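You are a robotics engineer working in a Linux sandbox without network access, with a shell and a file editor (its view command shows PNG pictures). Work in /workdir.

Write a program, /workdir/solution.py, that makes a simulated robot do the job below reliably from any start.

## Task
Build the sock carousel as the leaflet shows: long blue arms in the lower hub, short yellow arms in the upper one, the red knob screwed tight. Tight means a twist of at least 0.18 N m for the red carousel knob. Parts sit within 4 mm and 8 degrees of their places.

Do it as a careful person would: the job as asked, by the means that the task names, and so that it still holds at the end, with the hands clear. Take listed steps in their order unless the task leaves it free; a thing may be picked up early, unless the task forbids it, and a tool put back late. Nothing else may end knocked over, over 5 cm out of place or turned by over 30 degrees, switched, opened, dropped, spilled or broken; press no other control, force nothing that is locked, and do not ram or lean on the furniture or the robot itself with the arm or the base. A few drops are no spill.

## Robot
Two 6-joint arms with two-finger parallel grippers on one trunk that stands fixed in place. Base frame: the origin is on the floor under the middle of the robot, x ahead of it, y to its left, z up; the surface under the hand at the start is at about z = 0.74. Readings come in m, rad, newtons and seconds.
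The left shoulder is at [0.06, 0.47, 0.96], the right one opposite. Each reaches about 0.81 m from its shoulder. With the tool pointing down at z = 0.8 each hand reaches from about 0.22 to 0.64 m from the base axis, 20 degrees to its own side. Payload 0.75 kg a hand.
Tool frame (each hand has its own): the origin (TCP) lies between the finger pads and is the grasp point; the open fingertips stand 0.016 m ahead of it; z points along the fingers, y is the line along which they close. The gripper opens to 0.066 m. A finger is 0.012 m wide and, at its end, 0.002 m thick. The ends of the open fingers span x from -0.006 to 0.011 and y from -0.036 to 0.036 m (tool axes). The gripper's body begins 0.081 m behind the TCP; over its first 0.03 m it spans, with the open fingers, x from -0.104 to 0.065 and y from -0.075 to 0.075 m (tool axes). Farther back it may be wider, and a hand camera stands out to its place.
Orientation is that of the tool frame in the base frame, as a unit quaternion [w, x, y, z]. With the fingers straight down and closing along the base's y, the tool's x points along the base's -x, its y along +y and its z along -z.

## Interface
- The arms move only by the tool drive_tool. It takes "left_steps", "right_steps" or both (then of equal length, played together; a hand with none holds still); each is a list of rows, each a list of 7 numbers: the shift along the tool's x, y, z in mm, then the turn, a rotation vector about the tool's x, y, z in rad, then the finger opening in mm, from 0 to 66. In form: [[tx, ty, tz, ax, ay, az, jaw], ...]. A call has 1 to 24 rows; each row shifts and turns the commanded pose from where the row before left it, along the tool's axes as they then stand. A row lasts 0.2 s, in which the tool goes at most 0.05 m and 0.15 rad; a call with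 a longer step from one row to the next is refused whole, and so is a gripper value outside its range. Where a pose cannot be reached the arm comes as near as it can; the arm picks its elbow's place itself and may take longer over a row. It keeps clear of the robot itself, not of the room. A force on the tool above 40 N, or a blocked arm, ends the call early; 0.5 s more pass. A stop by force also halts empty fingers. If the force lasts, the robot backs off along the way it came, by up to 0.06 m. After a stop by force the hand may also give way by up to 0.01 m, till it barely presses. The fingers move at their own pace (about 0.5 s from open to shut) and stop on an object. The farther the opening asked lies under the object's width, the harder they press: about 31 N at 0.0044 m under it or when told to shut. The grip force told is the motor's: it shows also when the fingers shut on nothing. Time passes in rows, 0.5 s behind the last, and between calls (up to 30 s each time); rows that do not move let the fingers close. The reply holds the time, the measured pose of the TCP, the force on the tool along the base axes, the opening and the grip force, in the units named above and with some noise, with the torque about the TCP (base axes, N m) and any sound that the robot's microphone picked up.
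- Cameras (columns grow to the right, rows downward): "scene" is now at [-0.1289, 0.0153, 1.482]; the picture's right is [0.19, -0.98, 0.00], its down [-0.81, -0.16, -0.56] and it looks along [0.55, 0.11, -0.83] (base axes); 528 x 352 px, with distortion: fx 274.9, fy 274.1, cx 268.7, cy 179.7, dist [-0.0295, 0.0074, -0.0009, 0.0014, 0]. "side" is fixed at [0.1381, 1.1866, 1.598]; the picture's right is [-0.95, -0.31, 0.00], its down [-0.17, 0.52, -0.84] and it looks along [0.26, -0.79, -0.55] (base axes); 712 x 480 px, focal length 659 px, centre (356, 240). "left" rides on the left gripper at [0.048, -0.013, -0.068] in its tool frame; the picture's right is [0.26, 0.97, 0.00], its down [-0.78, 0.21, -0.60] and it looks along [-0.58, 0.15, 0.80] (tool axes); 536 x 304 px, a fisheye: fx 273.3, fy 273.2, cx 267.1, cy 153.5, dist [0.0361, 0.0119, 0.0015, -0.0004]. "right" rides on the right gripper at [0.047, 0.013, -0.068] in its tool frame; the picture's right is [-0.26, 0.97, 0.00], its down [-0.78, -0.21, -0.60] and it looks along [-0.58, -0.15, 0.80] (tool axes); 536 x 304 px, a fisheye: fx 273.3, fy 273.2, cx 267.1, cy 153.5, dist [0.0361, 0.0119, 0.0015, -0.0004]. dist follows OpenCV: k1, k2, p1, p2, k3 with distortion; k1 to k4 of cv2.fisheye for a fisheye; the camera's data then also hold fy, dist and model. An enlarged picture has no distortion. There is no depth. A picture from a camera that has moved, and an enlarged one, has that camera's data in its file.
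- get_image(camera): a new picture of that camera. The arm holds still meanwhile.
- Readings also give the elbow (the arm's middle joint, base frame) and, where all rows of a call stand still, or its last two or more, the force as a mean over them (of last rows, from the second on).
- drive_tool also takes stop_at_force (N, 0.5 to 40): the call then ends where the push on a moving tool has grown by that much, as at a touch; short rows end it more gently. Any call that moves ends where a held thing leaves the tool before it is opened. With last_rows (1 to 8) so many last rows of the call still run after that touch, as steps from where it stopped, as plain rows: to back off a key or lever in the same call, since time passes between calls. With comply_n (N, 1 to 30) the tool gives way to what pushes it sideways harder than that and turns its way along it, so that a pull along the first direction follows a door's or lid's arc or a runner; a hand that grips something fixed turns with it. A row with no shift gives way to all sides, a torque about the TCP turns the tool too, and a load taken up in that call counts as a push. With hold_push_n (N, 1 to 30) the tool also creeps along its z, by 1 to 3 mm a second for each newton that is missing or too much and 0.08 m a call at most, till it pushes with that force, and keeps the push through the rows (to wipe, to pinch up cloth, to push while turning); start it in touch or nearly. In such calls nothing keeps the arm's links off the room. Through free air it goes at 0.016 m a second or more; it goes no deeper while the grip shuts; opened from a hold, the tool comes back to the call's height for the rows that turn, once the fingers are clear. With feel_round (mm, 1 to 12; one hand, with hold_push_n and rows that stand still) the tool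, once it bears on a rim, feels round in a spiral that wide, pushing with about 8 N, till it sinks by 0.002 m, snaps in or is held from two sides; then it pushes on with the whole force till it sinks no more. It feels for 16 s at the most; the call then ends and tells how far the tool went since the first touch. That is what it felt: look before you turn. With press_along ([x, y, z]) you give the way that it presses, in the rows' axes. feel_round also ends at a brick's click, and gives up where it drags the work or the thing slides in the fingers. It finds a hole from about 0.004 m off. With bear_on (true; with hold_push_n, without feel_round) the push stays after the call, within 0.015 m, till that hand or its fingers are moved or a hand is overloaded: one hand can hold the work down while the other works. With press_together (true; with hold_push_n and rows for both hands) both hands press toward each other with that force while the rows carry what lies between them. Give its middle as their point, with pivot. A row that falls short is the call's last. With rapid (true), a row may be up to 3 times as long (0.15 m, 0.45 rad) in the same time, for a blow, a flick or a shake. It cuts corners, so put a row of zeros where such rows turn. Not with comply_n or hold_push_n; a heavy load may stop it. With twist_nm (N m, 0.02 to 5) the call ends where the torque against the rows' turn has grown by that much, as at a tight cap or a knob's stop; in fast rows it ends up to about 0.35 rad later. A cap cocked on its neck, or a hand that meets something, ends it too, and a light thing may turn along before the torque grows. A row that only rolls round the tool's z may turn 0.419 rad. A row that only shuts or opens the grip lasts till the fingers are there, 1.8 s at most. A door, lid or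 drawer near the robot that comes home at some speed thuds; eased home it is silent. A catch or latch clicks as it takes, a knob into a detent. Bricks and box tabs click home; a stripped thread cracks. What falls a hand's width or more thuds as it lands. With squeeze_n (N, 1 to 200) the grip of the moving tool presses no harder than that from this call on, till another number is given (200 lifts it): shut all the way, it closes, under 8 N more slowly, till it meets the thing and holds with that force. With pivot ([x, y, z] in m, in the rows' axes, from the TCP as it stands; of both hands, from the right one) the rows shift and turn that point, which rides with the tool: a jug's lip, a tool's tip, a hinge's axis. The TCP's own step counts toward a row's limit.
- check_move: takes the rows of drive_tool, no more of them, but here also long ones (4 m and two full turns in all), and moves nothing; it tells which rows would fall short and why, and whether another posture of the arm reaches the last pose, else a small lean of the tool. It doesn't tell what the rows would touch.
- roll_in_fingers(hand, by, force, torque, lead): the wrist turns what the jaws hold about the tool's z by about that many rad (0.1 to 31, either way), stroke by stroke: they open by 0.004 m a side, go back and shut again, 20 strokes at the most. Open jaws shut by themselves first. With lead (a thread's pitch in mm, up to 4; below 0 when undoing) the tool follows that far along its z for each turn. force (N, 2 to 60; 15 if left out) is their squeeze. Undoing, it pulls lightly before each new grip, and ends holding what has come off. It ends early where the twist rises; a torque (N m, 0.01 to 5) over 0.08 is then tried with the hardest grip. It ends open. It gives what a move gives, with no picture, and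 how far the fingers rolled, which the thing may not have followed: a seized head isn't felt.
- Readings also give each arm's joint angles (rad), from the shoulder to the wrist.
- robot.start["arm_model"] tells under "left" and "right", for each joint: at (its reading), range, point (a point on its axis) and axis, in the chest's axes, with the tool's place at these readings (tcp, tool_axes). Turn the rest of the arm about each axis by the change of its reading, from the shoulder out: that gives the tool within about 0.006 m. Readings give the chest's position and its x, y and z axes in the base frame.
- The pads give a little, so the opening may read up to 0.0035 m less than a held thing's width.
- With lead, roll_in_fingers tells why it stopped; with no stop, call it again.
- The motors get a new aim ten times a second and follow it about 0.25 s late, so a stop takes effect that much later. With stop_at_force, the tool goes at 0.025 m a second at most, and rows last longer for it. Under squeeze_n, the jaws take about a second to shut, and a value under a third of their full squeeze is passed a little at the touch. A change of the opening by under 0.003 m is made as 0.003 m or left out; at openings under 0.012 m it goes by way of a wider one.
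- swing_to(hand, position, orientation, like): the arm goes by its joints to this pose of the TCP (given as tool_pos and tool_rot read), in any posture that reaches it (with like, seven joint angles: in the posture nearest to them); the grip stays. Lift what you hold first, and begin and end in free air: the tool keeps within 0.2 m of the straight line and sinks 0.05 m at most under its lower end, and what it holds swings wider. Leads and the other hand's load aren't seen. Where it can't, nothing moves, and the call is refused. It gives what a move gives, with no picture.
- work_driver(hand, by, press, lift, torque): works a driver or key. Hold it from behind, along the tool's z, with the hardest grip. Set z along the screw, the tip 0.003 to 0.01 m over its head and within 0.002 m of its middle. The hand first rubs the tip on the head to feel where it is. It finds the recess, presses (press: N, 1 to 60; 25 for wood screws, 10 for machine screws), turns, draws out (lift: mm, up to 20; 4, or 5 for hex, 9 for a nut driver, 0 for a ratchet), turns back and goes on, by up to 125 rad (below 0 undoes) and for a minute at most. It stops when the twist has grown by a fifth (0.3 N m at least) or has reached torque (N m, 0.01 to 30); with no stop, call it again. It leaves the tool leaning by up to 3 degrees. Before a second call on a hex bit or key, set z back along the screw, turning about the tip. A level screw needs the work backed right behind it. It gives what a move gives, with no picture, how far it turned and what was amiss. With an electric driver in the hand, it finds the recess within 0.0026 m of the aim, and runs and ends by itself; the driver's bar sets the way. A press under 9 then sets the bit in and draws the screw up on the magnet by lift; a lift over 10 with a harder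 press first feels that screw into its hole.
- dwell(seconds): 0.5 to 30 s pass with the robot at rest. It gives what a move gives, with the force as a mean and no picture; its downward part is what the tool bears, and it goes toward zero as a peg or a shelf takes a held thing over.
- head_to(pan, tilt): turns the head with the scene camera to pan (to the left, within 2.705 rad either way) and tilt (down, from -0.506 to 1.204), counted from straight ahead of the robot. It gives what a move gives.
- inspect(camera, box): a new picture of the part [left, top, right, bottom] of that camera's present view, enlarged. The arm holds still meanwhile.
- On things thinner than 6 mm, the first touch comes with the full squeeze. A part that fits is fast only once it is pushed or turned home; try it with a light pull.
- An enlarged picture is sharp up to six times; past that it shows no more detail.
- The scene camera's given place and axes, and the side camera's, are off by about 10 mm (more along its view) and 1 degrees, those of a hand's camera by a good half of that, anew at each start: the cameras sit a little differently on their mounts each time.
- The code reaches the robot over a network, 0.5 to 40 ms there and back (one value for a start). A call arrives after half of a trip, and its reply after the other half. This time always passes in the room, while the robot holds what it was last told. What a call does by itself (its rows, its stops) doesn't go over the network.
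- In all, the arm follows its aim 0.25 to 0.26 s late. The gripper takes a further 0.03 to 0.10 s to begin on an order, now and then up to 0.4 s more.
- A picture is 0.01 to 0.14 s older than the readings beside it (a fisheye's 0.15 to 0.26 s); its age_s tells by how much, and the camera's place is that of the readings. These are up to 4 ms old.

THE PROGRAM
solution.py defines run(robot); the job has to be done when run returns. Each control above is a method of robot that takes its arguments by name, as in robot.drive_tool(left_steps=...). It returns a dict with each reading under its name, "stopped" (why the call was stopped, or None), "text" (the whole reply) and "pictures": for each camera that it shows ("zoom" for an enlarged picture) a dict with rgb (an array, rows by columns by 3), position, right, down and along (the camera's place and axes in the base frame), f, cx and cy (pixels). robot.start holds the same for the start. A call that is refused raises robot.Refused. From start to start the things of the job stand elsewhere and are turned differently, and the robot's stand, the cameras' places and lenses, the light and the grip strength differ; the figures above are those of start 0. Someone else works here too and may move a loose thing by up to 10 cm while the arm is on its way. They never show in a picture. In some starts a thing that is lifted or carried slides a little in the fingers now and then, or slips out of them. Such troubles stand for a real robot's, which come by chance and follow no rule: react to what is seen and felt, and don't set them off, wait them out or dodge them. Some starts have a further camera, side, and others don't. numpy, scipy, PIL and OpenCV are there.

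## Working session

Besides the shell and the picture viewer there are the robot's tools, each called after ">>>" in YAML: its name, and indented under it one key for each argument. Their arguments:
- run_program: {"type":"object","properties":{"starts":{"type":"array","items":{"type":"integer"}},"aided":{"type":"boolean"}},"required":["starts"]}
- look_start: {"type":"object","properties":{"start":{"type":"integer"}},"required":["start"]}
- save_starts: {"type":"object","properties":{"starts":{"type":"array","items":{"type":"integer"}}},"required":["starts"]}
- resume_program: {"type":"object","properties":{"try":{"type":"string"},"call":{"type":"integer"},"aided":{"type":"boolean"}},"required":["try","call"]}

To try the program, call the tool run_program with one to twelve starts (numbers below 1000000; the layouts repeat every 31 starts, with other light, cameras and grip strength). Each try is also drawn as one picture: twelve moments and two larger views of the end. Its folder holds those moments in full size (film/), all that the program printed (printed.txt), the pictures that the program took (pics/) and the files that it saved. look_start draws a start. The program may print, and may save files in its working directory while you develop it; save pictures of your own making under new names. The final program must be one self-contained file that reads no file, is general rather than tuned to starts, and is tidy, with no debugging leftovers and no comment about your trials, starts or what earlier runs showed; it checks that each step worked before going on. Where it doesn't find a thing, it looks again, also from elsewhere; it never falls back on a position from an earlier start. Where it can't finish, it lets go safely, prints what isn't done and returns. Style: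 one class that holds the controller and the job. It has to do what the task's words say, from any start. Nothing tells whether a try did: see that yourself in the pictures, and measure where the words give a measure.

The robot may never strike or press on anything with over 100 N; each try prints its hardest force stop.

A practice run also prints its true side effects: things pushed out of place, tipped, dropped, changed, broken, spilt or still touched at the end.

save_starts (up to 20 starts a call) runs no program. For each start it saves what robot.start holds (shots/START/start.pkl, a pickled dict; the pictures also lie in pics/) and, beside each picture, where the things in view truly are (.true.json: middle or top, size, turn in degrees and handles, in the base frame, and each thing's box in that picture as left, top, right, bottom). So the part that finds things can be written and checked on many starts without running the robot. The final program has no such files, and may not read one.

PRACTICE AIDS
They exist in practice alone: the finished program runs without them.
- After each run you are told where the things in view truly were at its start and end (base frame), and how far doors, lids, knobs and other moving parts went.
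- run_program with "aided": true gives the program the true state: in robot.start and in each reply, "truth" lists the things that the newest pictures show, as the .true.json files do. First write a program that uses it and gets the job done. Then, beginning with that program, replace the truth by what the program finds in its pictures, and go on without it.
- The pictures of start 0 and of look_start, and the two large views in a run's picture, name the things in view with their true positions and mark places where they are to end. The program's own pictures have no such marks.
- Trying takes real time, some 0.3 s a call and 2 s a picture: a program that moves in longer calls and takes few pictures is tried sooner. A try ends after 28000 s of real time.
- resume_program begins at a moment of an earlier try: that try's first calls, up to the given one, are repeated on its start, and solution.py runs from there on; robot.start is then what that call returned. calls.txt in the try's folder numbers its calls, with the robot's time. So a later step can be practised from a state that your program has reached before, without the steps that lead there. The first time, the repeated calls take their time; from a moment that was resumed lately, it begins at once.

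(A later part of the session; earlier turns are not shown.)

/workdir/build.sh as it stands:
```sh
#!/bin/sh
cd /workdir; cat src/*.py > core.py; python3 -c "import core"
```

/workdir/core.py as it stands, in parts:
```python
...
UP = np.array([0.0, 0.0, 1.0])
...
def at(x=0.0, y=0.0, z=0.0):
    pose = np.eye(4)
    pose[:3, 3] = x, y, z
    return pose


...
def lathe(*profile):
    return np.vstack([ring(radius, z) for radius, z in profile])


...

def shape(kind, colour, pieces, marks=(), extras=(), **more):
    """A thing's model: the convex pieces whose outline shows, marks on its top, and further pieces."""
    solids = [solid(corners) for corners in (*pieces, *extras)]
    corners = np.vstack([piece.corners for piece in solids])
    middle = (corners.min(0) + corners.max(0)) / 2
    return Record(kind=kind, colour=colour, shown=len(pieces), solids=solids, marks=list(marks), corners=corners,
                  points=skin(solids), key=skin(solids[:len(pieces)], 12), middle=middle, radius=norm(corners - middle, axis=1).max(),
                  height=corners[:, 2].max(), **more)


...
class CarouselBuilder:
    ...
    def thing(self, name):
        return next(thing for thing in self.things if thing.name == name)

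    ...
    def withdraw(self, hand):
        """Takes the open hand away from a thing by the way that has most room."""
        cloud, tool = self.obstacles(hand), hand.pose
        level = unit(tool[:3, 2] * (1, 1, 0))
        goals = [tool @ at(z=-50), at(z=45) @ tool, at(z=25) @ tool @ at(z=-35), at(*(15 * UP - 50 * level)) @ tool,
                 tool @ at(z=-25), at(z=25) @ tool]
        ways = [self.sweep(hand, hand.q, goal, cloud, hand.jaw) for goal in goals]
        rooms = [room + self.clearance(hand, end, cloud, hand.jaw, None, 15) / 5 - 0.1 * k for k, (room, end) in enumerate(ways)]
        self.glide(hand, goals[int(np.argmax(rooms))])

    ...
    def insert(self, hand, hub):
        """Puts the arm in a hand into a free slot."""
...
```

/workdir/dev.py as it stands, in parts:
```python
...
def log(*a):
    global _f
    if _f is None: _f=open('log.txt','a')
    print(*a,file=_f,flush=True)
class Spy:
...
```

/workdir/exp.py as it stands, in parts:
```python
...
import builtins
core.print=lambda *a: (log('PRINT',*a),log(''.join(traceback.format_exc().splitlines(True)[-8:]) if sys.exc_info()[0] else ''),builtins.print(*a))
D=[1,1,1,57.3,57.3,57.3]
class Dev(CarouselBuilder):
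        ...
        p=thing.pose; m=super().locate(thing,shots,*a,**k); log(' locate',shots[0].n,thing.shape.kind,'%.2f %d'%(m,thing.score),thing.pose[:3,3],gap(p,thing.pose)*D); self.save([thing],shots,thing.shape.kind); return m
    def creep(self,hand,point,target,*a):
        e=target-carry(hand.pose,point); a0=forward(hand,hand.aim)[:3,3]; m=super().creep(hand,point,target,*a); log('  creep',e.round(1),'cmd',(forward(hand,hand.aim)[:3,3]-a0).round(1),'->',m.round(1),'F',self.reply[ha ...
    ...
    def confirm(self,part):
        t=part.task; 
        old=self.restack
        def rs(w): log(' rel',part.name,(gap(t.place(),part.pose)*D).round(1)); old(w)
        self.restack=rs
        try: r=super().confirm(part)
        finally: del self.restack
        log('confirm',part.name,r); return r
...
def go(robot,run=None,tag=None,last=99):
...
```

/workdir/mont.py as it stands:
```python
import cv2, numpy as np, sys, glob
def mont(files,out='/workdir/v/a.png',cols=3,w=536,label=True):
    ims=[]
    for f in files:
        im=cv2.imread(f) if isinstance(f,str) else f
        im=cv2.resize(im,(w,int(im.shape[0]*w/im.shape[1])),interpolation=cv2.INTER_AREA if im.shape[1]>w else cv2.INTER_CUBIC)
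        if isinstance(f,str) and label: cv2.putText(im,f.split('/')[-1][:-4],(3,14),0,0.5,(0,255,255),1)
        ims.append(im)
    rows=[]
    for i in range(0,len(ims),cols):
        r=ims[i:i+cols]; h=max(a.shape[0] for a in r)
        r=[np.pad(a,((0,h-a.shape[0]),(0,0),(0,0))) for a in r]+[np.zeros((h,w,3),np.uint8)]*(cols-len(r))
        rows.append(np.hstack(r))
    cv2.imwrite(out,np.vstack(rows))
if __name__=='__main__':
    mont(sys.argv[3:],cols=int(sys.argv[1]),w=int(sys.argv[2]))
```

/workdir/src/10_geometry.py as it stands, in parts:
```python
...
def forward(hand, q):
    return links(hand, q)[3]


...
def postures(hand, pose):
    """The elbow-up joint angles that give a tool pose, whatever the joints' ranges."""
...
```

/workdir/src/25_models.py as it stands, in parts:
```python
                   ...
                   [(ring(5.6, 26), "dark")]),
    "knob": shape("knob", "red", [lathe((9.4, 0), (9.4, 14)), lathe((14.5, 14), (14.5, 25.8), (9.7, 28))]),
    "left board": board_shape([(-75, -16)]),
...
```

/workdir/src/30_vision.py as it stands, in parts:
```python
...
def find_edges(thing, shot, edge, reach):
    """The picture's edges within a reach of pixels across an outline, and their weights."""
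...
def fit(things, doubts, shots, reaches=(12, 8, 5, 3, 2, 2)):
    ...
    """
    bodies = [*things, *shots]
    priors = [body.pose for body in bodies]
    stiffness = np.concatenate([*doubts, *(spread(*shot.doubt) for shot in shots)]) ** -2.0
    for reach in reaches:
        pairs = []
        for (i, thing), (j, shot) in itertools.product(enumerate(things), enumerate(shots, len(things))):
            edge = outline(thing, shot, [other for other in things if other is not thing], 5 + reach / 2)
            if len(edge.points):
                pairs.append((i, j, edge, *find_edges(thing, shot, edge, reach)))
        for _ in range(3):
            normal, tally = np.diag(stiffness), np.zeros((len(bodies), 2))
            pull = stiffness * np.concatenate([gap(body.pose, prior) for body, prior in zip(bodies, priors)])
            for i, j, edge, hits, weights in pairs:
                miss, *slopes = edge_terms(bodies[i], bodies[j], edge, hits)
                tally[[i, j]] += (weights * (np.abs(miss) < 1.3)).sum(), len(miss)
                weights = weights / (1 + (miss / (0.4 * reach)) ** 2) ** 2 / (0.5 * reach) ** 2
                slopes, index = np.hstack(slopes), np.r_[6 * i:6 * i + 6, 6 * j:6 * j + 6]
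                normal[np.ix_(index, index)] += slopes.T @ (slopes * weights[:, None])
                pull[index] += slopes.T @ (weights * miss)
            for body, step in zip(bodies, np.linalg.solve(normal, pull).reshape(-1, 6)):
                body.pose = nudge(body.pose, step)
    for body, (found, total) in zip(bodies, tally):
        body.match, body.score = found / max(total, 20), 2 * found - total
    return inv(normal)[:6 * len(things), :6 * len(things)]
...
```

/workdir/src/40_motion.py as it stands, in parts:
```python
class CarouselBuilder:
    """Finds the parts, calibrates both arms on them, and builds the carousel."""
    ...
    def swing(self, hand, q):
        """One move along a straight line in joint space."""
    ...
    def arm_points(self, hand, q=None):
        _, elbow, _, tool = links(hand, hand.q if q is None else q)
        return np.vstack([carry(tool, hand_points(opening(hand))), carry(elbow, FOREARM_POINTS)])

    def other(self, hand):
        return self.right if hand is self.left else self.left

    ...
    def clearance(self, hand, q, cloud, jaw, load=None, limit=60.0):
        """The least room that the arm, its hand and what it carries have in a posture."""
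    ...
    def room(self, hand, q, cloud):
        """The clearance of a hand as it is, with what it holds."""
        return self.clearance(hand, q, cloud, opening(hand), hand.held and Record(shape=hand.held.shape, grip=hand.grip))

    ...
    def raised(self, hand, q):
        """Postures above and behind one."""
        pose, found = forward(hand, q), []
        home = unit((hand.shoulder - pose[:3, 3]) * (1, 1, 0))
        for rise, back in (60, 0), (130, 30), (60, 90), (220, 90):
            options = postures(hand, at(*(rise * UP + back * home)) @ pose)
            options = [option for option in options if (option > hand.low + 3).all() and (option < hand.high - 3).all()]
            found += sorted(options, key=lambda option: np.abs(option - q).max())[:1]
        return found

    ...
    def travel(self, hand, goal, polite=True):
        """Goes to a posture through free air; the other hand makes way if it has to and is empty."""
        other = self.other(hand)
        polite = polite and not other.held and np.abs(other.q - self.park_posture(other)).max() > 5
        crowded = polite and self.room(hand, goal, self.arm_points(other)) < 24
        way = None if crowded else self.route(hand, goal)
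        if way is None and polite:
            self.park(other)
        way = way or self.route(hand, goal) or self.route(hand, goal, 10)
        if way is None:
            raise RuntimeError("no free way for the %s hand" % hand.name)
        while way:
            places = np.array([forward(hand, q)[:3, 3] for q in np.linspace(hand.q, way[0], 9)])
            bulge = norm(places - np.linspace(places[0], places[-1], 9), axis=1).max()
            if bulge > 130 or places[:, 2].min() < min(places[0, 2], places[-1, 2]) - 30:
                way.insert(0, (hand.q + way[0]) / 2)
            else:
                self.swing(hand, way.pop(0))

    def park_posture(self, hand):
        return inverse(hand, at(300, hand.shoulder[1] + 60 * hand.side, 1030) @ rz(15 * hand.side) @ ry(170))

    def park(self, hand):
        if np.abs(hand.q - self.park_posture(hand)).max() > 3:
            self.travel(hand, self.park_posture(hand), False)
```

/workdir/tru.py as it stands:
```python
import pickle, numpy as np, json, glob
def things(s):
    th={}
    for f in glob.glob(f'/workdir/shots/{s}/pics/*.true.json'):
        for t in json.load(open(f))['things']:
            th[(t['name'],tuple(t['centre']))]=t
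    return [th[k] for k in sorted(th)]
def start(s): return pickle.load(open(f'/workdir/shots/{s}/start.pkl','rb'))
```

```bash
cd /workdir; sed -i 's/,builtins.print(\*a))/)/' exp.py; for s in 0 2 5; do echo == $s; awk '/STEP 1/{f=1} f' runs/018_start$s/log.txt | grep -v "creep\|\^\^\|~~" | cut -c1-200 | head -$((s==0?62:34)); done
```

```text
== 0
STEP 1 slide_foot []
 locate 24 foot 0.87 185 [393.71  43.57 741.5 ] [-2.09 -0.09  1.5   0.03 -0.09  0.  ]
CHECKPOINT 1 call 111 t 150.1 real 272 cpu 63
STEP 2 clear_knob []
 examine 25 knob 0.57 [399.2 181.9 739.9] hd 3 tilt 2
plan knob [399. 182. 740.] ('left', 'left', (20, 0), (20, 0), 'room 8.0 cost 0', array([-40.,  48.,  83.,  -2.,  51., -56.])) 0.0s
 locate 27 knob 0.43 -21 [398.64 180.53 741.72] [-0.65 -1.3   1.78  0.36 -0.25 -0.01]
PRINT Setback: the knob is no longer in its place.
    self.take(plan.hand, thing, plan)
  File "/workdir/core.py", line 1402, in take
    self.glance(hand, thing)
  File "/workdir/core.py", line 1390, in glance
    raise RuntimeError("the %s is no longer in its place" % thing.name)
RuntimeError: the knob is no longer in its place

 examine 28 knob 0.59 [399.1 181.4 740.7] hd 1 tilt 2
plan knob [399. 181. 741.] ('left', 'left', (20, 0), (20, 0), 'room 8.0 cost 1', array([-40.,  48.,  83.,  -2.,  51., -25.])) 0.0s
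 locate 30 knob 0.43 -21 [398.61 181.17 741.78] [-0.59 -0.2   1.11 -0.5  -0.27 -0.32]
PRINT Setback: the knob is no longer in its place.
    self.take(plan.hand, thing, plan)
  File "/workdir/core.py", line 1402, in take
    self.glance(hand, thing)
  File "/workdir/core.py", line 1390, in glance
    raise RuntimeError("the %s is no longer in its place" % thing.name)
RuntimeError: the knob is no longer in its place

 examine 31 knob 0.59 [399.7 181.3 740.4] hd 1 tilt 0
plan knob [400. 181. 740.] ('left', 'left', (20, 0), (20, 0), 'room 8.0 cost 1', array([ -40.,   47.,   86.,    0.,   48., -162.])) 0.0s
 locate 33 knob 0.47 -9 [401.18 180.49 742.04] [ 1.51 -0.8   1.69 -0.5   0.1   0.06]
  glide left [399. 183. 791.] miss [ 0.3  0.4 -2.5] [-0.1 -0.4 -0.2] q [ -40.   43.   86.    0.   51. -161.] F [0.6, -1.3, 2.5] w 49.0
  jaw left (0, 200) 28.4 31.4 [-0.5  0.3 -0.8]
  glide left [398. 183. 812.] miss [ 0.7 -0.7  0.7] [-0.   0.4  0.1] q [ -40.   41.   85.    0.   54. -162.] F [0.9, 0.6, -5.0] w 28.4
 grip 34 [ 1.  -1.   0.9 -0.6  0.  -0.1]
  glide left [456. 528. 779.] miss [ 0.9  0.1 -1.6] [-0.2 -0.1 -0.1] q [  8.  39.  98.  -0.  43. -72.] F [0.8, -0.8, 3.1] w 28.4
 sink False 13.9 of 15.0 extra calls 0
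  glide left [457. 528. 819.] miss [ 1.6 -0.2  2.4] [0.3 0.1 0.1] q [  8.  34.  96.   0.  50. -72.] F [-1.2, 1.0, -4.7] w 39.6
CHECKPOINT 2 call 171 t 217.2 real 403 cpu 70
STEP 3 add_round ['post']
 examine 35 post 0.94 [494.1 417.2 747.9] hd 1 tilt 0
plan post [494. 417. 748.] ('left', 'left', (60, 62), (60, 62), 'room 8.0 cost 25', array([ -31.,   46.,  106.,   88.,   59., -149.])) 4.3s
 locate 37 post 0.99 231 [494.13 416.4  747.29] [-0.03 -0.84 -0.61  0.09  0.09 -0.13]
  glide left [491. 413. 834.] miss [-0.6 -0.1 -1.8] [-0.3  0.2  0.2] q [ -31.   42.  107.   86.   60. -145.] F [-4.4, 2.1, 4.3] w 43.6
  jaw left (0, 200) 22.2 30.9 [ 0.9 -0.3 -0.3]
  glide left [491. 413. 855.] miss [-1.1  0.4  2.1] [ 0.1  0.1 -0.3] q [ -31.   39.  107.   84.   60. -141.] F [5.7, -2.2, -5.2] w 22.2
 grip 38 [ 0.2  0.4 -0.  -0.3  0.3 -0. ]
enter left post {'cost': np.float64(20.0), 'q': array([-70.,  31.,  71.,  65.,  67., -92.]), 'fall': np.int64(0), 'low': array([ -70.,   54.,   83.,   84.,   57., -131.])}
REFUSED swing_to it found no way there; nothing moved
PRINT Setback: it found no way there; nothing moved.
    try: r=f(**k)
    return self._answer()
Refused: it found no way there; nothing moved

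  glide left [ 388.   43. 1071.] miss [0.2 0.3 0.9] [ 0.1 -0.2 -0.3] q [-70.  31.  70.  64.  67. -91.] F [-0.1, 0.5, -3.8] w 22.2
REFUSED swing_to it found no way there; nothing moved
PRINT Setback: it found no way there; nothing moved.
    try: r=f(**k)
    return self._answer()
== 2
STEP 1 slide_foot []
 locate 24 foot 0.75 71 [481.43 -36.79 740.17] [-0.4   0.    0.17  0.07 -0.01  0.  ]
 locate 25 foot 0.64 113 [482.54 -37.46 740.15] [ 1.11 -0.67 -0.02 -0.33 -0.54 -0.01]
  glide left [478. -34. 826.] miss [-0.   0.3 -3.1] [-0.2  0.2  0.1] q [-52.  60.  78. -14. -29.  10.] F [-6.4, 7.5, 3.4] w 30.0
  jaw left (0, 20) 9.7 17.4 [1.  0.  0.2]
  glide left [383.  79. 808.] miss [-1.3  1.1  3.3] [-0.2 -0.3  0. ] q [-53.  50. 113. -10. -54.   3.] F [10.5, -11.0, -11.5] w 9.7
  glide left [384.  79. 851.] miss [-1.5  1.5  3.4] [-0.2 -0.2  0.2] q [-53.  42. 115. -10. -49.   4.] F [3.8, -4.8, -8.0] w 29.7
PRINT Setback: no free way for the left hand.
    self.park(hand)
  File "/workdir/core.py", line 1007, in park
    self.travel(hand, self.park_posture(hand), False)
  File "/workdir/core.py", line 993, in travel
    raise RuntimeError("no free way for the %s hand" % hand.name)
RuntimeError: no free way for the left hand

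PRINT Setback: no free way for the left hand.
    self.park(hand)
  File "/workdir/core.py", line 1007, in park
    self.travel(hand, self.park_posture(hand), False)
  File "/workdir/core.py", line 993, in travel
    raise RuntimeError("no free way for the %s hand" % hand.name)
RuntimeError: no free way for the left hand

PRINT Setback: no free way for the left hand.
    self.park(hand)
  File "/workdir/core.py", line 1007, in park
    self.travel(hand, self.park_posture(hand), False)
  File "/workdir/core.py", line 993, in travel
    raise RuntimeError("no free way for the %s hand" % hand.name)
RuntimeError: no free way for the left hand

PRINT Setback: no free way for the left hand.
    self.park(hand)
  File "/workdir/core.py", line 1007, in park
== 5
STEP 1 slide_foot []
 locate 24 foot 0.76 71 [572.22  79.4  740.07] [-1.02  0.4   0.07  0.01 -0.01  0.  ]
 locate 25 foot 0.64 128 [574.78  77.38 738.51] [ 2.56 -2.02 -1.56 -0.63 -1.05 -0.21]
  glide left [570.  82. 824.] miss [-0.4 -0.2 -2.4] [ 0.3  0.1 -0. ] q [-34.  59.  81.  19. -32. -13.] F [-6.7, 5.1, 4.5] w 30.0
  jaw left (0, 20) 9.8 20.5 [-0.3 -1.4  0.4]
  glide left [434.  53. 807.] miss [-15.1 -11.6   3.2] [ 2.1 -0.3  1.2] q [-48.  54. 101.  -6. -46.   2.] F [14.5, -2.4, -10.7] w 9.8
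  glide left [401.  88. 822.] miss [-2.3  0.7  1.3] [ 0.1  0.  -0.2] q [-50.  48. 113.  -5. -54.   2.] F [3.7, -4.6, -6.7] w 29.7
 locate 26 foot 0.71 59 [435.39  50.24 739.88] [-2.55 -0.29 -0.12 -0.03 -0.02  0.  ]
CHECKPOINT 1 call 132 t 181.8 real 321 cpu 63
STEP 2 clear_knob []
CHECKPOINT 2 call 132 t 181.8 real 321 cpu 63
STEP 3 add_round ['post']
 examine 27 post 0.97 [470.9 517.7 739.5] hd -1 tilt 0
plan post [471. 518. 739.] ('left', 'left', (60, 62), (60, 62), 'room 8.0 cost 21', array([ 22.,  40., 129.,  42., -53.,  -8.])) 3.2s
 locate 29 post 1.00 230 [470.84 518.05 738.79] [-0.05  0.34 -0.67  0.08  0.04 -0.33]
  glide left [467. 519. 825.] miss [ 1.4 -0.4 -0.2] [0.2 0.  0.1] q [ 22.  35. 130.  44. -50. -11.] F [-4.5, -1.1, 4.8] w 43.7
  jaw left (0, 200) 22.0 24.2 [0.2 0.1 0. ]
  glide left [467. 520. 849.] miss [0.9 1.  1.3] [-0.2 -0.3  0.1] q [ 22.  30. 130.  48. -47. -17.] F [5.8, 1.6, -7.2] w 22.0
 grip 30 [-0.5  0.2  0.5  0.5 -0.3 -0.1]
enter left post {'cost': np.float64(18.0), 'q': array([-65.,  33.,  67.,  64.,  63., -88.]), 'fall': np.int64(0), 'low': array([ -65.,   55.,   80.,   86.,   53., -128.])}
REFUSED swing_to it found no way there; nothing moved
PRINT Setback: it found no way there; nothing moved.
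    try: r=f(**k)
    return self._answer()
Refused: it found no way there; nothing moved

  glide left [470. 435. 825.] miss [ 2.7  1.7 -1.8] [-0.5 -0.1 -0. ] q [-12.  34. 133. -19. -50.   4.] F [-3.9, 0.3, 3.5] w 22.0
 sink True 14.9 of 15.0 extra calls 0
  glide left [425. 430. 836.] miss [-1.9  0.6 -0.6] [-0.1  0.2  0.3] q [-16.  30. 141. -22. -54.   3.] F [4.3, -1.1, -9.0] w 33.0
 examine 31 post 0.97 [473.1 433.7 747.3] hd -0 tilt 0
plan post [473. 434. 747.] ('left', 'left', (60, 62), (60, 62), 'room 8.0 cost 24', array([ -9.,  38., 133., -10., -53.,   2.])) 3.3s
```

```bash
cd /workdir/runs/018_start0; python3 ../../mont.py 4 400 025_exam.jpg 026_exam.jpg 027_knob.jpg 034_grip.jpg; cd /workdir; python3 - <<'E'
s=open('exp.py').read()
s=s.replace('''    def creep(''','''    def swing(self,hand,q):
        try: super().swing(hand,q)
        except self.robot.Refused:
            o=self.other(hand); log(' refused',hand.name,hand.q.round(),'->',q.round(),forward(hand,q)[:3,3].round(),'room %.0f'%self.room(hand,q,self.arm_points(o)),'other',o.q.round()); raise
    def creep(''',1)
open('exp.py','w').write(s)
E
cat > solution.py <<'E'
import sys; sys.path.insert(0,'/workdir')
from exp import *
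def run(robot):
    Dev.recover=lambda s: 1/0
    go(robot,'018_start5',2)
E
```

```text
(no output)
```

View /workdir/v/a.png

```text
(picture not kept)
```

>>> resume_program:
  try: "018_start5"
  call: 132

```text
start 5: the program ran to its end; ended at 210 s after 23 calls; force stops 0; side effects: sa post is still touched; picture: runs/019_start5/film.png
truly, at the start (base frame, m): carousel foot middle [0.575, 0.078, 0.859], turned -21.0 degrees; blue hub middle [0.399, 0.357, 0.758], turned -98.0 degrees; long blue peg arm middle [0.624, 0.485, 0.765], turned -172.0 degrees; long blue peg arm middle [0.384, 0.475, 0.756], turned -128.0 degrees; long blue peg arm middle [0.598, 0.385, 0.768], turned 8.0 degrees; long blue peg arm middle [0.59, 0.269, 0.763], turned -83.0 degrees; long blue peg arm middle [0.464, 0.246, 0.764], turned -3.0 degrees; yellow hub middle [0.485, -0.235, 0.76], turned -90.0 degrees; short yellow peg arm middle [0.391, -0.227, 0.756], turned -39.0 degrees; short yellow peg arm middle [0.601, -0.195, 0.768], turned 0.0 degrees; short yellow peg arm middle [0.601, -0.235, 0.768], turned 0.0 degrees; short yellow peg arm middle [0.601, -0.275, 0.768], turned 0.0 degrees; short yellow peg arm middle [0.601, -0.315, 0.768], turned 0.0 degrees; white carousel post middle [0.474, 0.517, 0.777], turned -12.0 degrees; white flanged spool middle [0.403, -0.126, 0.768], turned 119.0 degrees; teal hub cover middle [0.494, -0.349, 0.761], turned 35.0 degrees
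truly, at the end (base frame, m): carousel foot middle [0.439, 0.052, 0.859], turned -17.0 degrees; blue hub middle [0.399, 0.357, 0.758], turned -98.0 degrees; long blue peg arm middle [0.624, 0.485, 0.765], turned -172.0 degrees; long blue peg arm middle [0.384, 0.475, 0.756], turned -128.0 degrees; long blue peg arm middle [0.598, 0.385, 0.768], turned 8.0 degrees; long blue peg arm middle [0.59, 0.269, 0.763], turned -83.0 degrees; long blue peg arm middle [0.464, 0.246, 0.764], turned -3.0 degrees; yellow hub middle [0.485, -0.235, 0.76], turned -90.0 degrees; short yellow peg arm middle [0.391, -0.227, 0.756], turned -39.0 degrees; short yellow peg arm middle [0.601, -0.195, 0.768], turned 0.0 degrees; short yellow peg arm middle [0.601, -0.235, 0.768], turned 0.0 degrees; short yellow peg arm middle [0.601, -0.275, 0.768], turned 0.0 degrees; short yellow peg arm middle [0.601, -0.315, 0.768], turned 0.0 degrees; white carousel post middle [0.472, 0.516, 0.821], turned -14.0 degrees; white flanged spool middle [0.403, -0.126, 0.768], turned 119.0 degrees; teal hub cover middle [0.494, -0.349, 0.761], turned 35.0 degrees
```

```bash
cd /workdir; grep -E "refused|enter" runs/019*/log.txt | cut -c1-230
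```

```text
enter left post {'cost': np.float64(18.0), 'q': array([-65.,  33.,  67.,  63.,  63., -88.]), 'fall': np.int64(0), 'low': array([ -65.,   56.,   80.,   85.,   53., -128.])}
 refused left [ 23.  30. 130.  51. -47. -18.] -> [-22.   0.  94.  11.  41.  -5.] [ 479.  329. 1107.] room 60 other [-14. -17. 112.  -0.  75.   1.]
```

```bash
cd /workdir; cat > solution.py <<'E'
import sys; sys.path.insert(0,'/workdir')
from exp import *
def run(robot):
    r=Spy(robot); b=Dev(r); b.front=np.array([600.,0,TABLE]); L,R=b.hands
    for h in b.hands: b.swing(h,h.q)
    for h in b.hands: b.park(h)
    rng=np.random.default_rng(1)
    def stats(a,q):
        P=np.array([forward(L,p)[:3,3] for p in np.linspace(a,q,21)])
        d=P[-1]-P[0]; t=np.clip((P-P[0])@d/(d@d),0,1)
        return 'bulge %.0f perp %.0f sink %.0f'%(norm(P-np.linspace(P[0],P[-1],21),axis=1).max(),norm(P-P[0]-t[:,None]*d,axis=1).max(),min(P[0,2],P[-1,2])-P[:,2].min())
    def tr(q,tag=''):
        a=L.q
        try: CarouselBuilder.swing(b,L,np.array(q,float)); log('ok ',tag,a.round(),np.round(q),stats(a,q),'' if np.abs(L.q-q).max()<3 else 'ELSEWHERE %s'%L.q.round()); return True
        except robot.Refused: log('NO ',tag,a.round(),np.round(q),stats(a,q)); return False
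    A=np.array([23,15,130,51,-47,-18.]); B=np.array([-22,0,94,11,41,-5.])
    tr(A); tr(B) and tr(A)
    for s in .25,.5,.75,1: tr(A+(B-A)*s,s)
    n=0
    while n<70:
        q=rng.uniform([-60,-15,50,-90,-60,-150],[30,40,130,90,90,150]); P=np.array([forward(L,p)[:3,3] for p in np.linspace(L.q,q,9)])
        if P[:,2].min()>950 and P[:,0].min()>250 and P[:,0].max()<600 and norm(P-np.linspace(P[0],P[-1],9),axis=1).max()<130: tr(q); n+=1
E
```

```text
(no output)
```

>>> run_program:
  starts: [5]

```text
start 5: the program ran to its end; ended at 191 s after 81 calls; force stops 0; side effects: none; picture: runs/020_start5/film.png
truly, at the start (base frame, m): carousel foot middle [0.575, 0.078, 0.859], turned -21.0 degrees; blue hub middle [0.399, 0.357, 0.758], turned -98.0 degrees; long blue peg arm middle [0.624, 0.485, 0.765], turned -172.0 degrees; long blue peg arm middle [0.384, 0.475, 0.756], turned -128.0 degrees; long blue peg arm middle [0.598, 0.385, 0.768], turned 8.0 degrees; long blue peg arm middle [0.59, 0.269, 0.763], turned -83.0 degrees; long blue peg arm middle [0.464, 0.246, 0.764], turned -3.0 degrees; yellow hub middle [0.485, -0.235, 0.76], turned -90.0 degrees; short yellow peg arm middle [0.391, -0.227, 0.756], turned -39.0 degrees; short yellow peg arm middle [0.601, -0.195, 0.768], turned 0.0 degrees; short yellow peg arm middle [0.601, -0.235, 0.768], turned 0.0 degrees; short yellow peg arm middle [0.601, -0.275, 0.768], turned 0.0 degrees; short yellow peg arm middle [0.601, -0.315, 0.768], turned 0.0 degrees; white carousel post middle [0.474, 0.517, 0.777], turned -12.0 degrees; white flanged spool middle [0.403, -0.126, 0.768], turned 119.0 degrees; teal hub cover middle [0.494, -0.349, 0.761], turned 35.0 degrees
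truly, at the end (base frame, m): carousel foot middle [0.575, 0.078, 0.859], turned -21.0 degrees; blue hub middle [0.399, 0.357, 0.758], turned -98.0 degrees; long blue peg arm middle [0.624, 0.485, 0.765], turned -172.0 degrees; long blue peg arm middle [0.384, 0.475, 0.756], turned -128.0 degrees; long blue peg arm middle [0.598, 0.385, 0.768], turned 8.0 degrees; long blue peg arm middle [0.59, 0.269, 0.763], turned -83.0 degrees; long blue peg arm middle [0.464, 0.246, 0.764], turned -3.0 degrees; yellow hub middle [0.485, -0.235, 0.76], turned -90.0 degrees; short yellow peg arm middle [0.391, -0.227, 0.756], turned -39.0 degrees; short yellow peg arm middle [0.601, -0.195, 0.768], turned 0.0 degrees; short yellow peg arm middle [0.601, -0.235, 0.768], turned 0.0 degrees; short yellow peg arm middle [0.601, -0.275, 0.768], turned 0.0 degrees; short yellow peg arm middle [0.601, -0.315, 0.768], turned 0.0 degrees; white carousel post middle [0.474, 0.517, 0.777], turned -12.0 degrees; white flanged spool middle [0.403, -0.126, 0.768], turned 119.0 degrees; teal hub cover middle [0.494, -0.349, 0.761], turned 35.0 degrees
```

```bash
cd /workdir; head -9 runs/020*/log.txt | cut -c1-200; grep -c "^ok" runs/020*/log.txt; grep -E "^NO|ELSEW|Error" runs/020*/log.txt | cut -c1-200
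```

```text
ok   [ 14. -17. 112.   0.  75.  -1.] [ 23.  15. 130.  51. -47. -18.] bulge 102 perp 92 sink 0 
ok   [ 23.  15. 130.  51. -47. -18.] [-22.   0.  94.  11.  41.  -5.] bulge 75 perp 66 sink 0 
ok   [-22.  -0.  94.  11.  41.  -5.] [ 23.  15. 130.  51. -47. -18.] bulge 75 perp 66 sink 0 
ok  0.25 [ 23.  15. 130.  51. -47. -18.] [ 12.  11. 121.  41. -25. -15.] bulge 4 perp 4 sink 0 
ok  0.5 [ 12.  11. 121.  41. -25. -15.] [  0.   8. 112.  31.  -3. -12.] bulge 5 perp 5 sink 0 
ok  0.75 [  1.   7. 112.  33.  -3. -13.] [-11.   4. 103.  21.  19.  -8.] bulge 5 perp 5 sink 0 
ok  1 [-11.   3. 103.  21.  19.  -8.] [-22.   0.  94.  11.  41.  -5.] bulge 5 perp 4 sink 0 
ok   [-22.  -0.  95.  11.  40.  -5.] [ 14.   8.  94. -85.  53.  11.] bulge 54 perp 28 sink 22 
ok   [ 14.   7.  94. -85.  53.  11.] [-42.  -1. 110. -40.  13. 144.] bulge 40 perp 38 sink 0 
75
ok   [ 20.   8.  97. -85.  41. 125.] [ 15. -12. 116. -60.  -4. -55.] bulge 17 perp 16 sink 12 ELSEWHERE [ 15. -12. 116. -67.  -3. -49.]
ok   [ 27.   7.  74.  62. -41.  70.] [-43.   7.  69.  61.  -1. 142.] bulge 67 perp 67 sink 0 ELSEWHERE [-43.   7.  69.  66.  -1. 138.]
ok   [ -46.   13.   62.   39.  -19. -109.] [-56.  -5.  65.   7.   8. 137.] bulge 13 perp 13 sink 0 ELSEWHERE [-56.  -6.  65.  10.   8. 134.]
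ok   [-35.  15.  94.   3.   4.  20.] [ 27.  10. 117. -80.  -2.  18.] bulge 82 perp 82 sink 0 ELSEWHERE [ 27.  10. 117. -58.  -2.  -3.]
ok   [ -44.   11.   80.   21.   15. -138.] [-46.   9.  85.  24.  -3.  53.] bulge 2 perp 2 sink 0 ELSEWHERE [-45.   9.  85.  40.  -3.  38.]
ok   [-13.  -8.  92.   7.  14. -88.] [ 14.   4. 105. -51.  -7. -35.] bulge 33 perp 27 sink 0 ELSEWHERE [ 14.   3. 105. -46.  -7. -39.]
NO   [-29. -11. 102. -23.  24. 121.] [-51.  14. 118. -12. -59. -86.] bulge 41 perp 41 sink 0
NO   [-40.  12.  58.   2.  59. 149.] [-17.   1.  96. -23. -42.   7.] bulge 71 perp 61 sink 0
ok   [-19.  36.  56. -62.  86. 123.] [-59.   3. 124.  52.  -2. 107.] bulge 91 perp 90 sink 0 ELSEWHERE [-59.   3. 124.  47.  -2. 113.]
```

```bash
cd /workdir; cat > ed.py <<'E'
import glob
def find(old):
    hits=[p for p in sorted(glob.glob('/workdir/src/*.py')) if old in open(p).read()]
    assert len(hits)==1,(hits,old[:70]); return hits[0]
def sub(old,new):
    p=find(old); s=open(p).read(); assert s.count(old)==1,('many',old[:70]); open(p,'w').write(s.replace(old,new))
def cut(start,end,new):
    p=find(start); s=open(p).read(); i=s.index(start); j=s.index(end,i) if end else len(s); open(p,'w').write(s[:i]+new+s[j:])
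E
python3 - <<'E'
from ed import *
cut("        while way:\n","    def park_posture",'''        for goal in way:
            self.leg(hand, goal)

    def leg(self, hand, goal):
        """Follows a line in joint space, in halves where the robot would not take it in one swing."""
        places = np.array([forward(hand, q)[:3, 3] for q in np.linspace(hand.q, goal, 9)])
        bulge = norm(places - np.linspace(places[0], places[-1], 9), axis=1).max()
        if bulge < 130 and places[:, 2].min() > min(places[0, 2], places[-1, 2]) - 30:
            try:
                return self.swing(hand, goal)
            except self.robot.Refused:
                if np.abs(goal - hand.q).max() < 15:
                    raise
        self.leg(hand, (hand.q + goal) / 2)
        self.leg(hand, goal)

''')
sub('''        for rise, back in (60, 0), (130, 30), (60, 90), (220, 90):
            options = postures(hand, at(*(rise * UP + back * home)) @ pose)''','''        for rise, back, out in (60, 0, 0), (130, 30, 0), (60, 90, 0), (220, 90, 0), (10, 0, 70):
            options = postures(hand, at(*(rise * UP + back * home)) @ pose @ at(z=-out))''')
sub("rooms = [room + self.clearance(hand, end, cloud, hand.jaw, None, 15) / 5 - 0.1 * k for k, (room, end) in enumerate(ways)]",
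    "rooms = [min(room, 5) + self.clearance(hand, end, cloud, 0, None, 15) / 5 - 0.1 * k for k, (room, end) in enumerate(ways)]")
sub("def shape(kind, colour, pieces, marks=(), extras=(), **more):","def shape(kind, colour, pieces, marks=(), extras=(), rough=0.1, **more):")
sub("height=corners[:, 2].max(), **more)","height=corners[:, 2].max(), rough=rough, **more)")
sub("lathe((14.5, 14), (14.5, 25.8), (9.7, 28))]),","lathe((14.2, 14), (14.2, 25.8), (9.7, 28))], rough=0.6),")
sub('''            if len(edge.points):
                pairs.append((i, j, edge, *find_edges(thing, shot, edge, reach)))''','''            rough = thing.shape.rough * shot.f / norm((thing.pose - shot.pose)[:3, 3])
            if len(edge.points):
                pairs.append((i, j, edge, rough, *find_edges(thing, shot, edge, reach + int(rough))))''')
sub("for i, j, edge, hits, weights in pairs:","for i, j, edge, rough, hits, weights in pairs:")
sub("(np.abs(miss) < 1.3)","(np.abs(miss) < 1.1 + rough)")
sub("weights = weights / (1 + (miss / (0.4 * reach)) ** 2) ** 2 / (0.5 * reach) ** 2","scale = np.hypot(0.4 * reach, rough)\n                weights = weights / (1 + (miss / scale) ** 2) ** 2 / (1.25 * scale) ** 2")
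E
./build.sh; cat > solution.py <<'E'
import sys; sys.path.insert(0,'/workdir')
from exp import *
def run(robot): go(robot)
E
cat > brief.sh <<'E'
#!/bin/sh
for d in "$@"; do echo == $d; grep -E "^(PRINT|FAILED|DONE|STOP|TEXT| rel|turn| turned|meeting| refused|confirm.*False)|^[A-Za-z]*Error" $d/log.txt | grep -v "^RuntimeError" | cut -c1-${W:-170} | head -${N:-60}; grep CHECKPOINT $d/log.txt | tail -1; done
E
chmod +x brief.sh
```

```text
(no output)
```

>>> run_program:
  starts: [2,0,5]

```text
start 2: the program ran to its end; ended at 938 s after 855 calls; force stops 0; side effects: sa post is still touched; picture: runs/021_start2/film.png
truly, at the start (base frame, m): carousel foot middle [0.487, -0.034, 0.859], turned 88.0 degrees; blue hub middle [0.361, 0.418, 0.757], turned 67.0 degrees; long blue peg arm middle [0.554, 0.457, 0.759], turned 170.0 degrees; long blue peg arm middle [0.568, 0.365, 0.768], turned 0.0 degrees; long blue peg arm middle [0.568, 0.325, 0.768], turned 0.0 degrees; long blue peg arm middle [0.568, 0.285, 0.768], turned 0.0 degrees; long blue peg arm middle [0.572, 0.205, 0.763], turned -139.0 degrees; yellow hub middle [0.445, -0.292, 0.76], turned -87.0 degrees; short yellow peg arm middle [0.556, -0.206, 0.768], turned 3.0 degrees; short yellow peg arm middle [0.559, -0.246, 0.768], turned 3.0 degrees; short yellow peg arm middle [0.561, -0.286, 0.768], turned 3.0 degrees; short yellow peg arm middle [0.563, -0.326, 0.768], turned 3.0 degrees; short yellow peg arm middle [0.565, -0.366, 0.768], turned 3.0 degrees; white carousel post middle [0.336, 0.315, 0.777], turned 128.0 degrees; white flanged spool middle [0.352, -0.161, 0.768], turned -35.0 degrees; teal hub cover middle [0.446, -0.365, 0.761], turned 86.0 degrees
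truly, at the end (base frame, m): carousel foot middle [0.389, 0.079, 0.859], turned 89.0 degrees; blue hub middle [0.361, 0.417, 0.757], turned 67.0 degrees; long blue peg arm middle [0.554, 0.457, 0.759], turned 170.0 degrees; long blue peg arm middle [0.568, 0.365, 0.768], turned 0.0 degrees; long blue peg arm middle [0.568, 0.325, 0.768], turned 0.0 degrees; long blue peg arm middle [0.568, 0.285, 0.768], turned 0.0 degrees; long blue peg arm middle [0.572, 0.205, 0.763], turned -139.0 degrees; yellow hub middle [0.475, -0.238, 0.76], turned -97.0 degrees; short yellow peg arm middle [0.556, -0.206, 0.768], turned 3.0 degrees; short yellow peg arm middle [0.559, -0.246, 0.768], turned 3.0 degrees; short yellow peg arm middle [0.561, -0.286, 0.768], turned 3.0 degrees; short yellow peg arm middle [0.563, -0.326, 0.768], turned 3.0 degrees; short yellow peg arm middle [0.565, -0.366, 0.768], turned 3.0 degrees; white carousel post middle [0.362, 0.131, 1.102], turned -85.0 degrees; white flanged spool middle [0.352, -0.161, 0.768], turned -35.0 degrees; teal hub cover middle [0.446, -0.365, 0.761], turned 86.0 degrees

start 0: the program ran to its end; ended at 703 s after 685 calls; force stops 0; side effects: sa long is still touched; picture: runs/021_start0/film.png
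truly, at the start (base frame, m): carousel foot middle [0.397, 0.048, 0.859], turned -35.0 degrees; blue hub middle [0.399, 0.443, 0.76], turned 121.0 degrees; long blue peg arm middle [0.647, 0.501, 0.756], turned -29.0 degrees; long blue peg arm middle [0.345, 0.332, 0.756], turned -66.0 degrees; long blue peg arm middle [0.57, 0.362, 0.768], turned -3.0 degrees; long blue peg arm middle [0.568, 0.322, 0.768], turned -3.0 degrees; long blue peg arm middle [0.515, 0.244, 0.763], turned -54.0 degrees; yellow hub middle [0.413, -0.231, 0.76], turned 77.0 degrees; short yellow peg arm middle [0.532, -0.087, 0.748], turned 16.0 degrees; short yellow peg arm middle [0.551, -0.195, 0.768], turned 0.0 degrees; short yellow peg arm middle [0.551, -0.235, 0.768], turned 0.0 degrees; short yellow peg arm middle [0.551, -0.275, 0.768], turned 0.0 degrees; short yellow peg arm middle [0.569, -0.386, 0.749], turned 149.0 degrees; white carousel post middle [0.49, 0.423, 0.785], turned 88.0 degrees; white flanged spool middle [0.432, -0.112, 0.776], turned -34.0 degrees; teal hub cover middle [0.435, -0.324, 0.761], turned -90.0 degrees
truly, at the end (base frame, m): carousel foot middle [0.397, 0.047, 0.859], turned -34.0 degrees; blue hub middle [0.396, 0.046, 0.848], turned -52.0 degrees; long blue peg arm middle [0.65, 0.502, 0.807], turned -29.0 degrees; long blue peg arm middle [0.394, 0.123, 0.85], turned 92.0 degrees; long blue peg arm middle [0.323, 0.068, 0.851], turned 164.0 degrees; long blue peg arm middle [0.443, -0.014, 0.853], turned -52.0 degrees; long blue peg arm middle [0.469, 0.072, 0.852], turned 20.0 degrees; yellow hub middle [0.413, -0.231, 0.76], turned 77.0 degrees; short yellow peg arm middle [0.532, -0.087, 0.748], turned 16.0 degrees; short yellow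 peg arm middle [0.551, -0.195, 0.768], turned 0.0 degrees; short yellow peg arm middle [0.551, -0.235, 0.768], turned 0.0 degrees; short yellow peg arm middle [0.551, -0.275, 0.768], turned 0.0 degrees; short yellow peg arm middle [0.569, -0.386, 0.749], turned 149.0 degrees; white carousel post middle [0.397, 0.047, 0.798], turned 33.0 degrees; white flanged spool middle [0.432, -0.112, 0.776], turned -34.0 degrees; teal hub cover middle [0.435, -0.324, 0.761], turned -90.0 degrees

start 5: the program ran to its end; ended at 1420 s after 1491 calls; force stops 0; side effects: sa long on the floor; picture: runs/021_start5/film.png
truly, at the start (base frame, m): carousel foot middle [0.575, 0.078, 0.859], turned -21.0 degrees; blue hub middle [0.399, 0.357, 0.758], turned -98.0 degrees; long blue peg arm middle [0.624, 0.485, 0.765], turned -172.0 degrees; long blue peg arm middle [0.384, 0.475, 0.756], turned -128.0 degrees; long blue peg arm middle [0.598, 0.385, 0.768], turned 8.0 degrees; long blue peg arm middle [0.59, 0.269, 0.763], turned -83.0 degrees; long blue peg arm middle [0.464, 0.246, 0.764], turned -3.0 degrees; yellow hub middle [0.485, -0.235, 0.76], turned -90.0 degrees; short yellow peg arm middle [0.391, -0.227, 0.756], turned -39.0 degrees; short yellow peg arm middle [0.601, -0.195, 0.768], turned 0.0 degrees; short yellow peg arm middle [0.601, -0.235, 0.768], turned 0.0 degrees; short yellow peg arm middle [0.601, -0.275, 0.768], turned 0.0 degrees; short yellow peg arm middle [0.601, -0.315, 0.768], turned 0.0 degrees; white carousel post middle [0.474, 0.517, 0.777], turned -12.0 degrees; white flanged spool middle [0.403, -0.126, 0.768], turned 119.0 degrees; teal hub cover middle [0.494, -0.349, 0.761], turned 35.0 degrees
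truly, at the end (base frame, m): carousel foot middle [0.433, 0.053, 0.859], turned -11.0 degrees; blue hub middle [0.432, 0.053, 0.848], turned 50.0 degrees; long blue peg arm middle [0.624, 0.485, 0.765], turned -172.0 degrees; long blue peg arm middle [0.482, 0.112, 0.848], turned 48.0 degrees; long blue peg arm middle [0.598, 0.385, 0.768], turned 8.0 degrees; long blue peg arm middle [0.405, 0.099, 0.816], turned -55.0 degrees; long blue peg arm middle [0.216, 0.227, 0.016], turned 109.0 degrees; yellow hub middle [0.485, -0.235, 0.76], turned -90.0 degrees; short yellow peg arm middle [0.391, -0.227, 0.756], turned -39.0 degrees; short yellow peg arm middle [0.601, -0.195, 0.768], turned 0.0 degrees; short yellow peg arm middle [0.601, -0.235, 0.768], turned 0.0 degrees; short yellow peg arm middle [0.601, -0.275, 0.768], turned 0.0 degrees; short yellow peg arm middle [0.601, -0.315, 0.768], turned 0.0 degrees; white carousel post middle [0.433, 0.053, 0.798], turned -7.0 degrees; white flanged spool middle [0.403, -0.126, 0.768], turned 119.0 degrees; teal hub cover middle [0.494, -0.349, 0.761], turned 35.0 degrees
```

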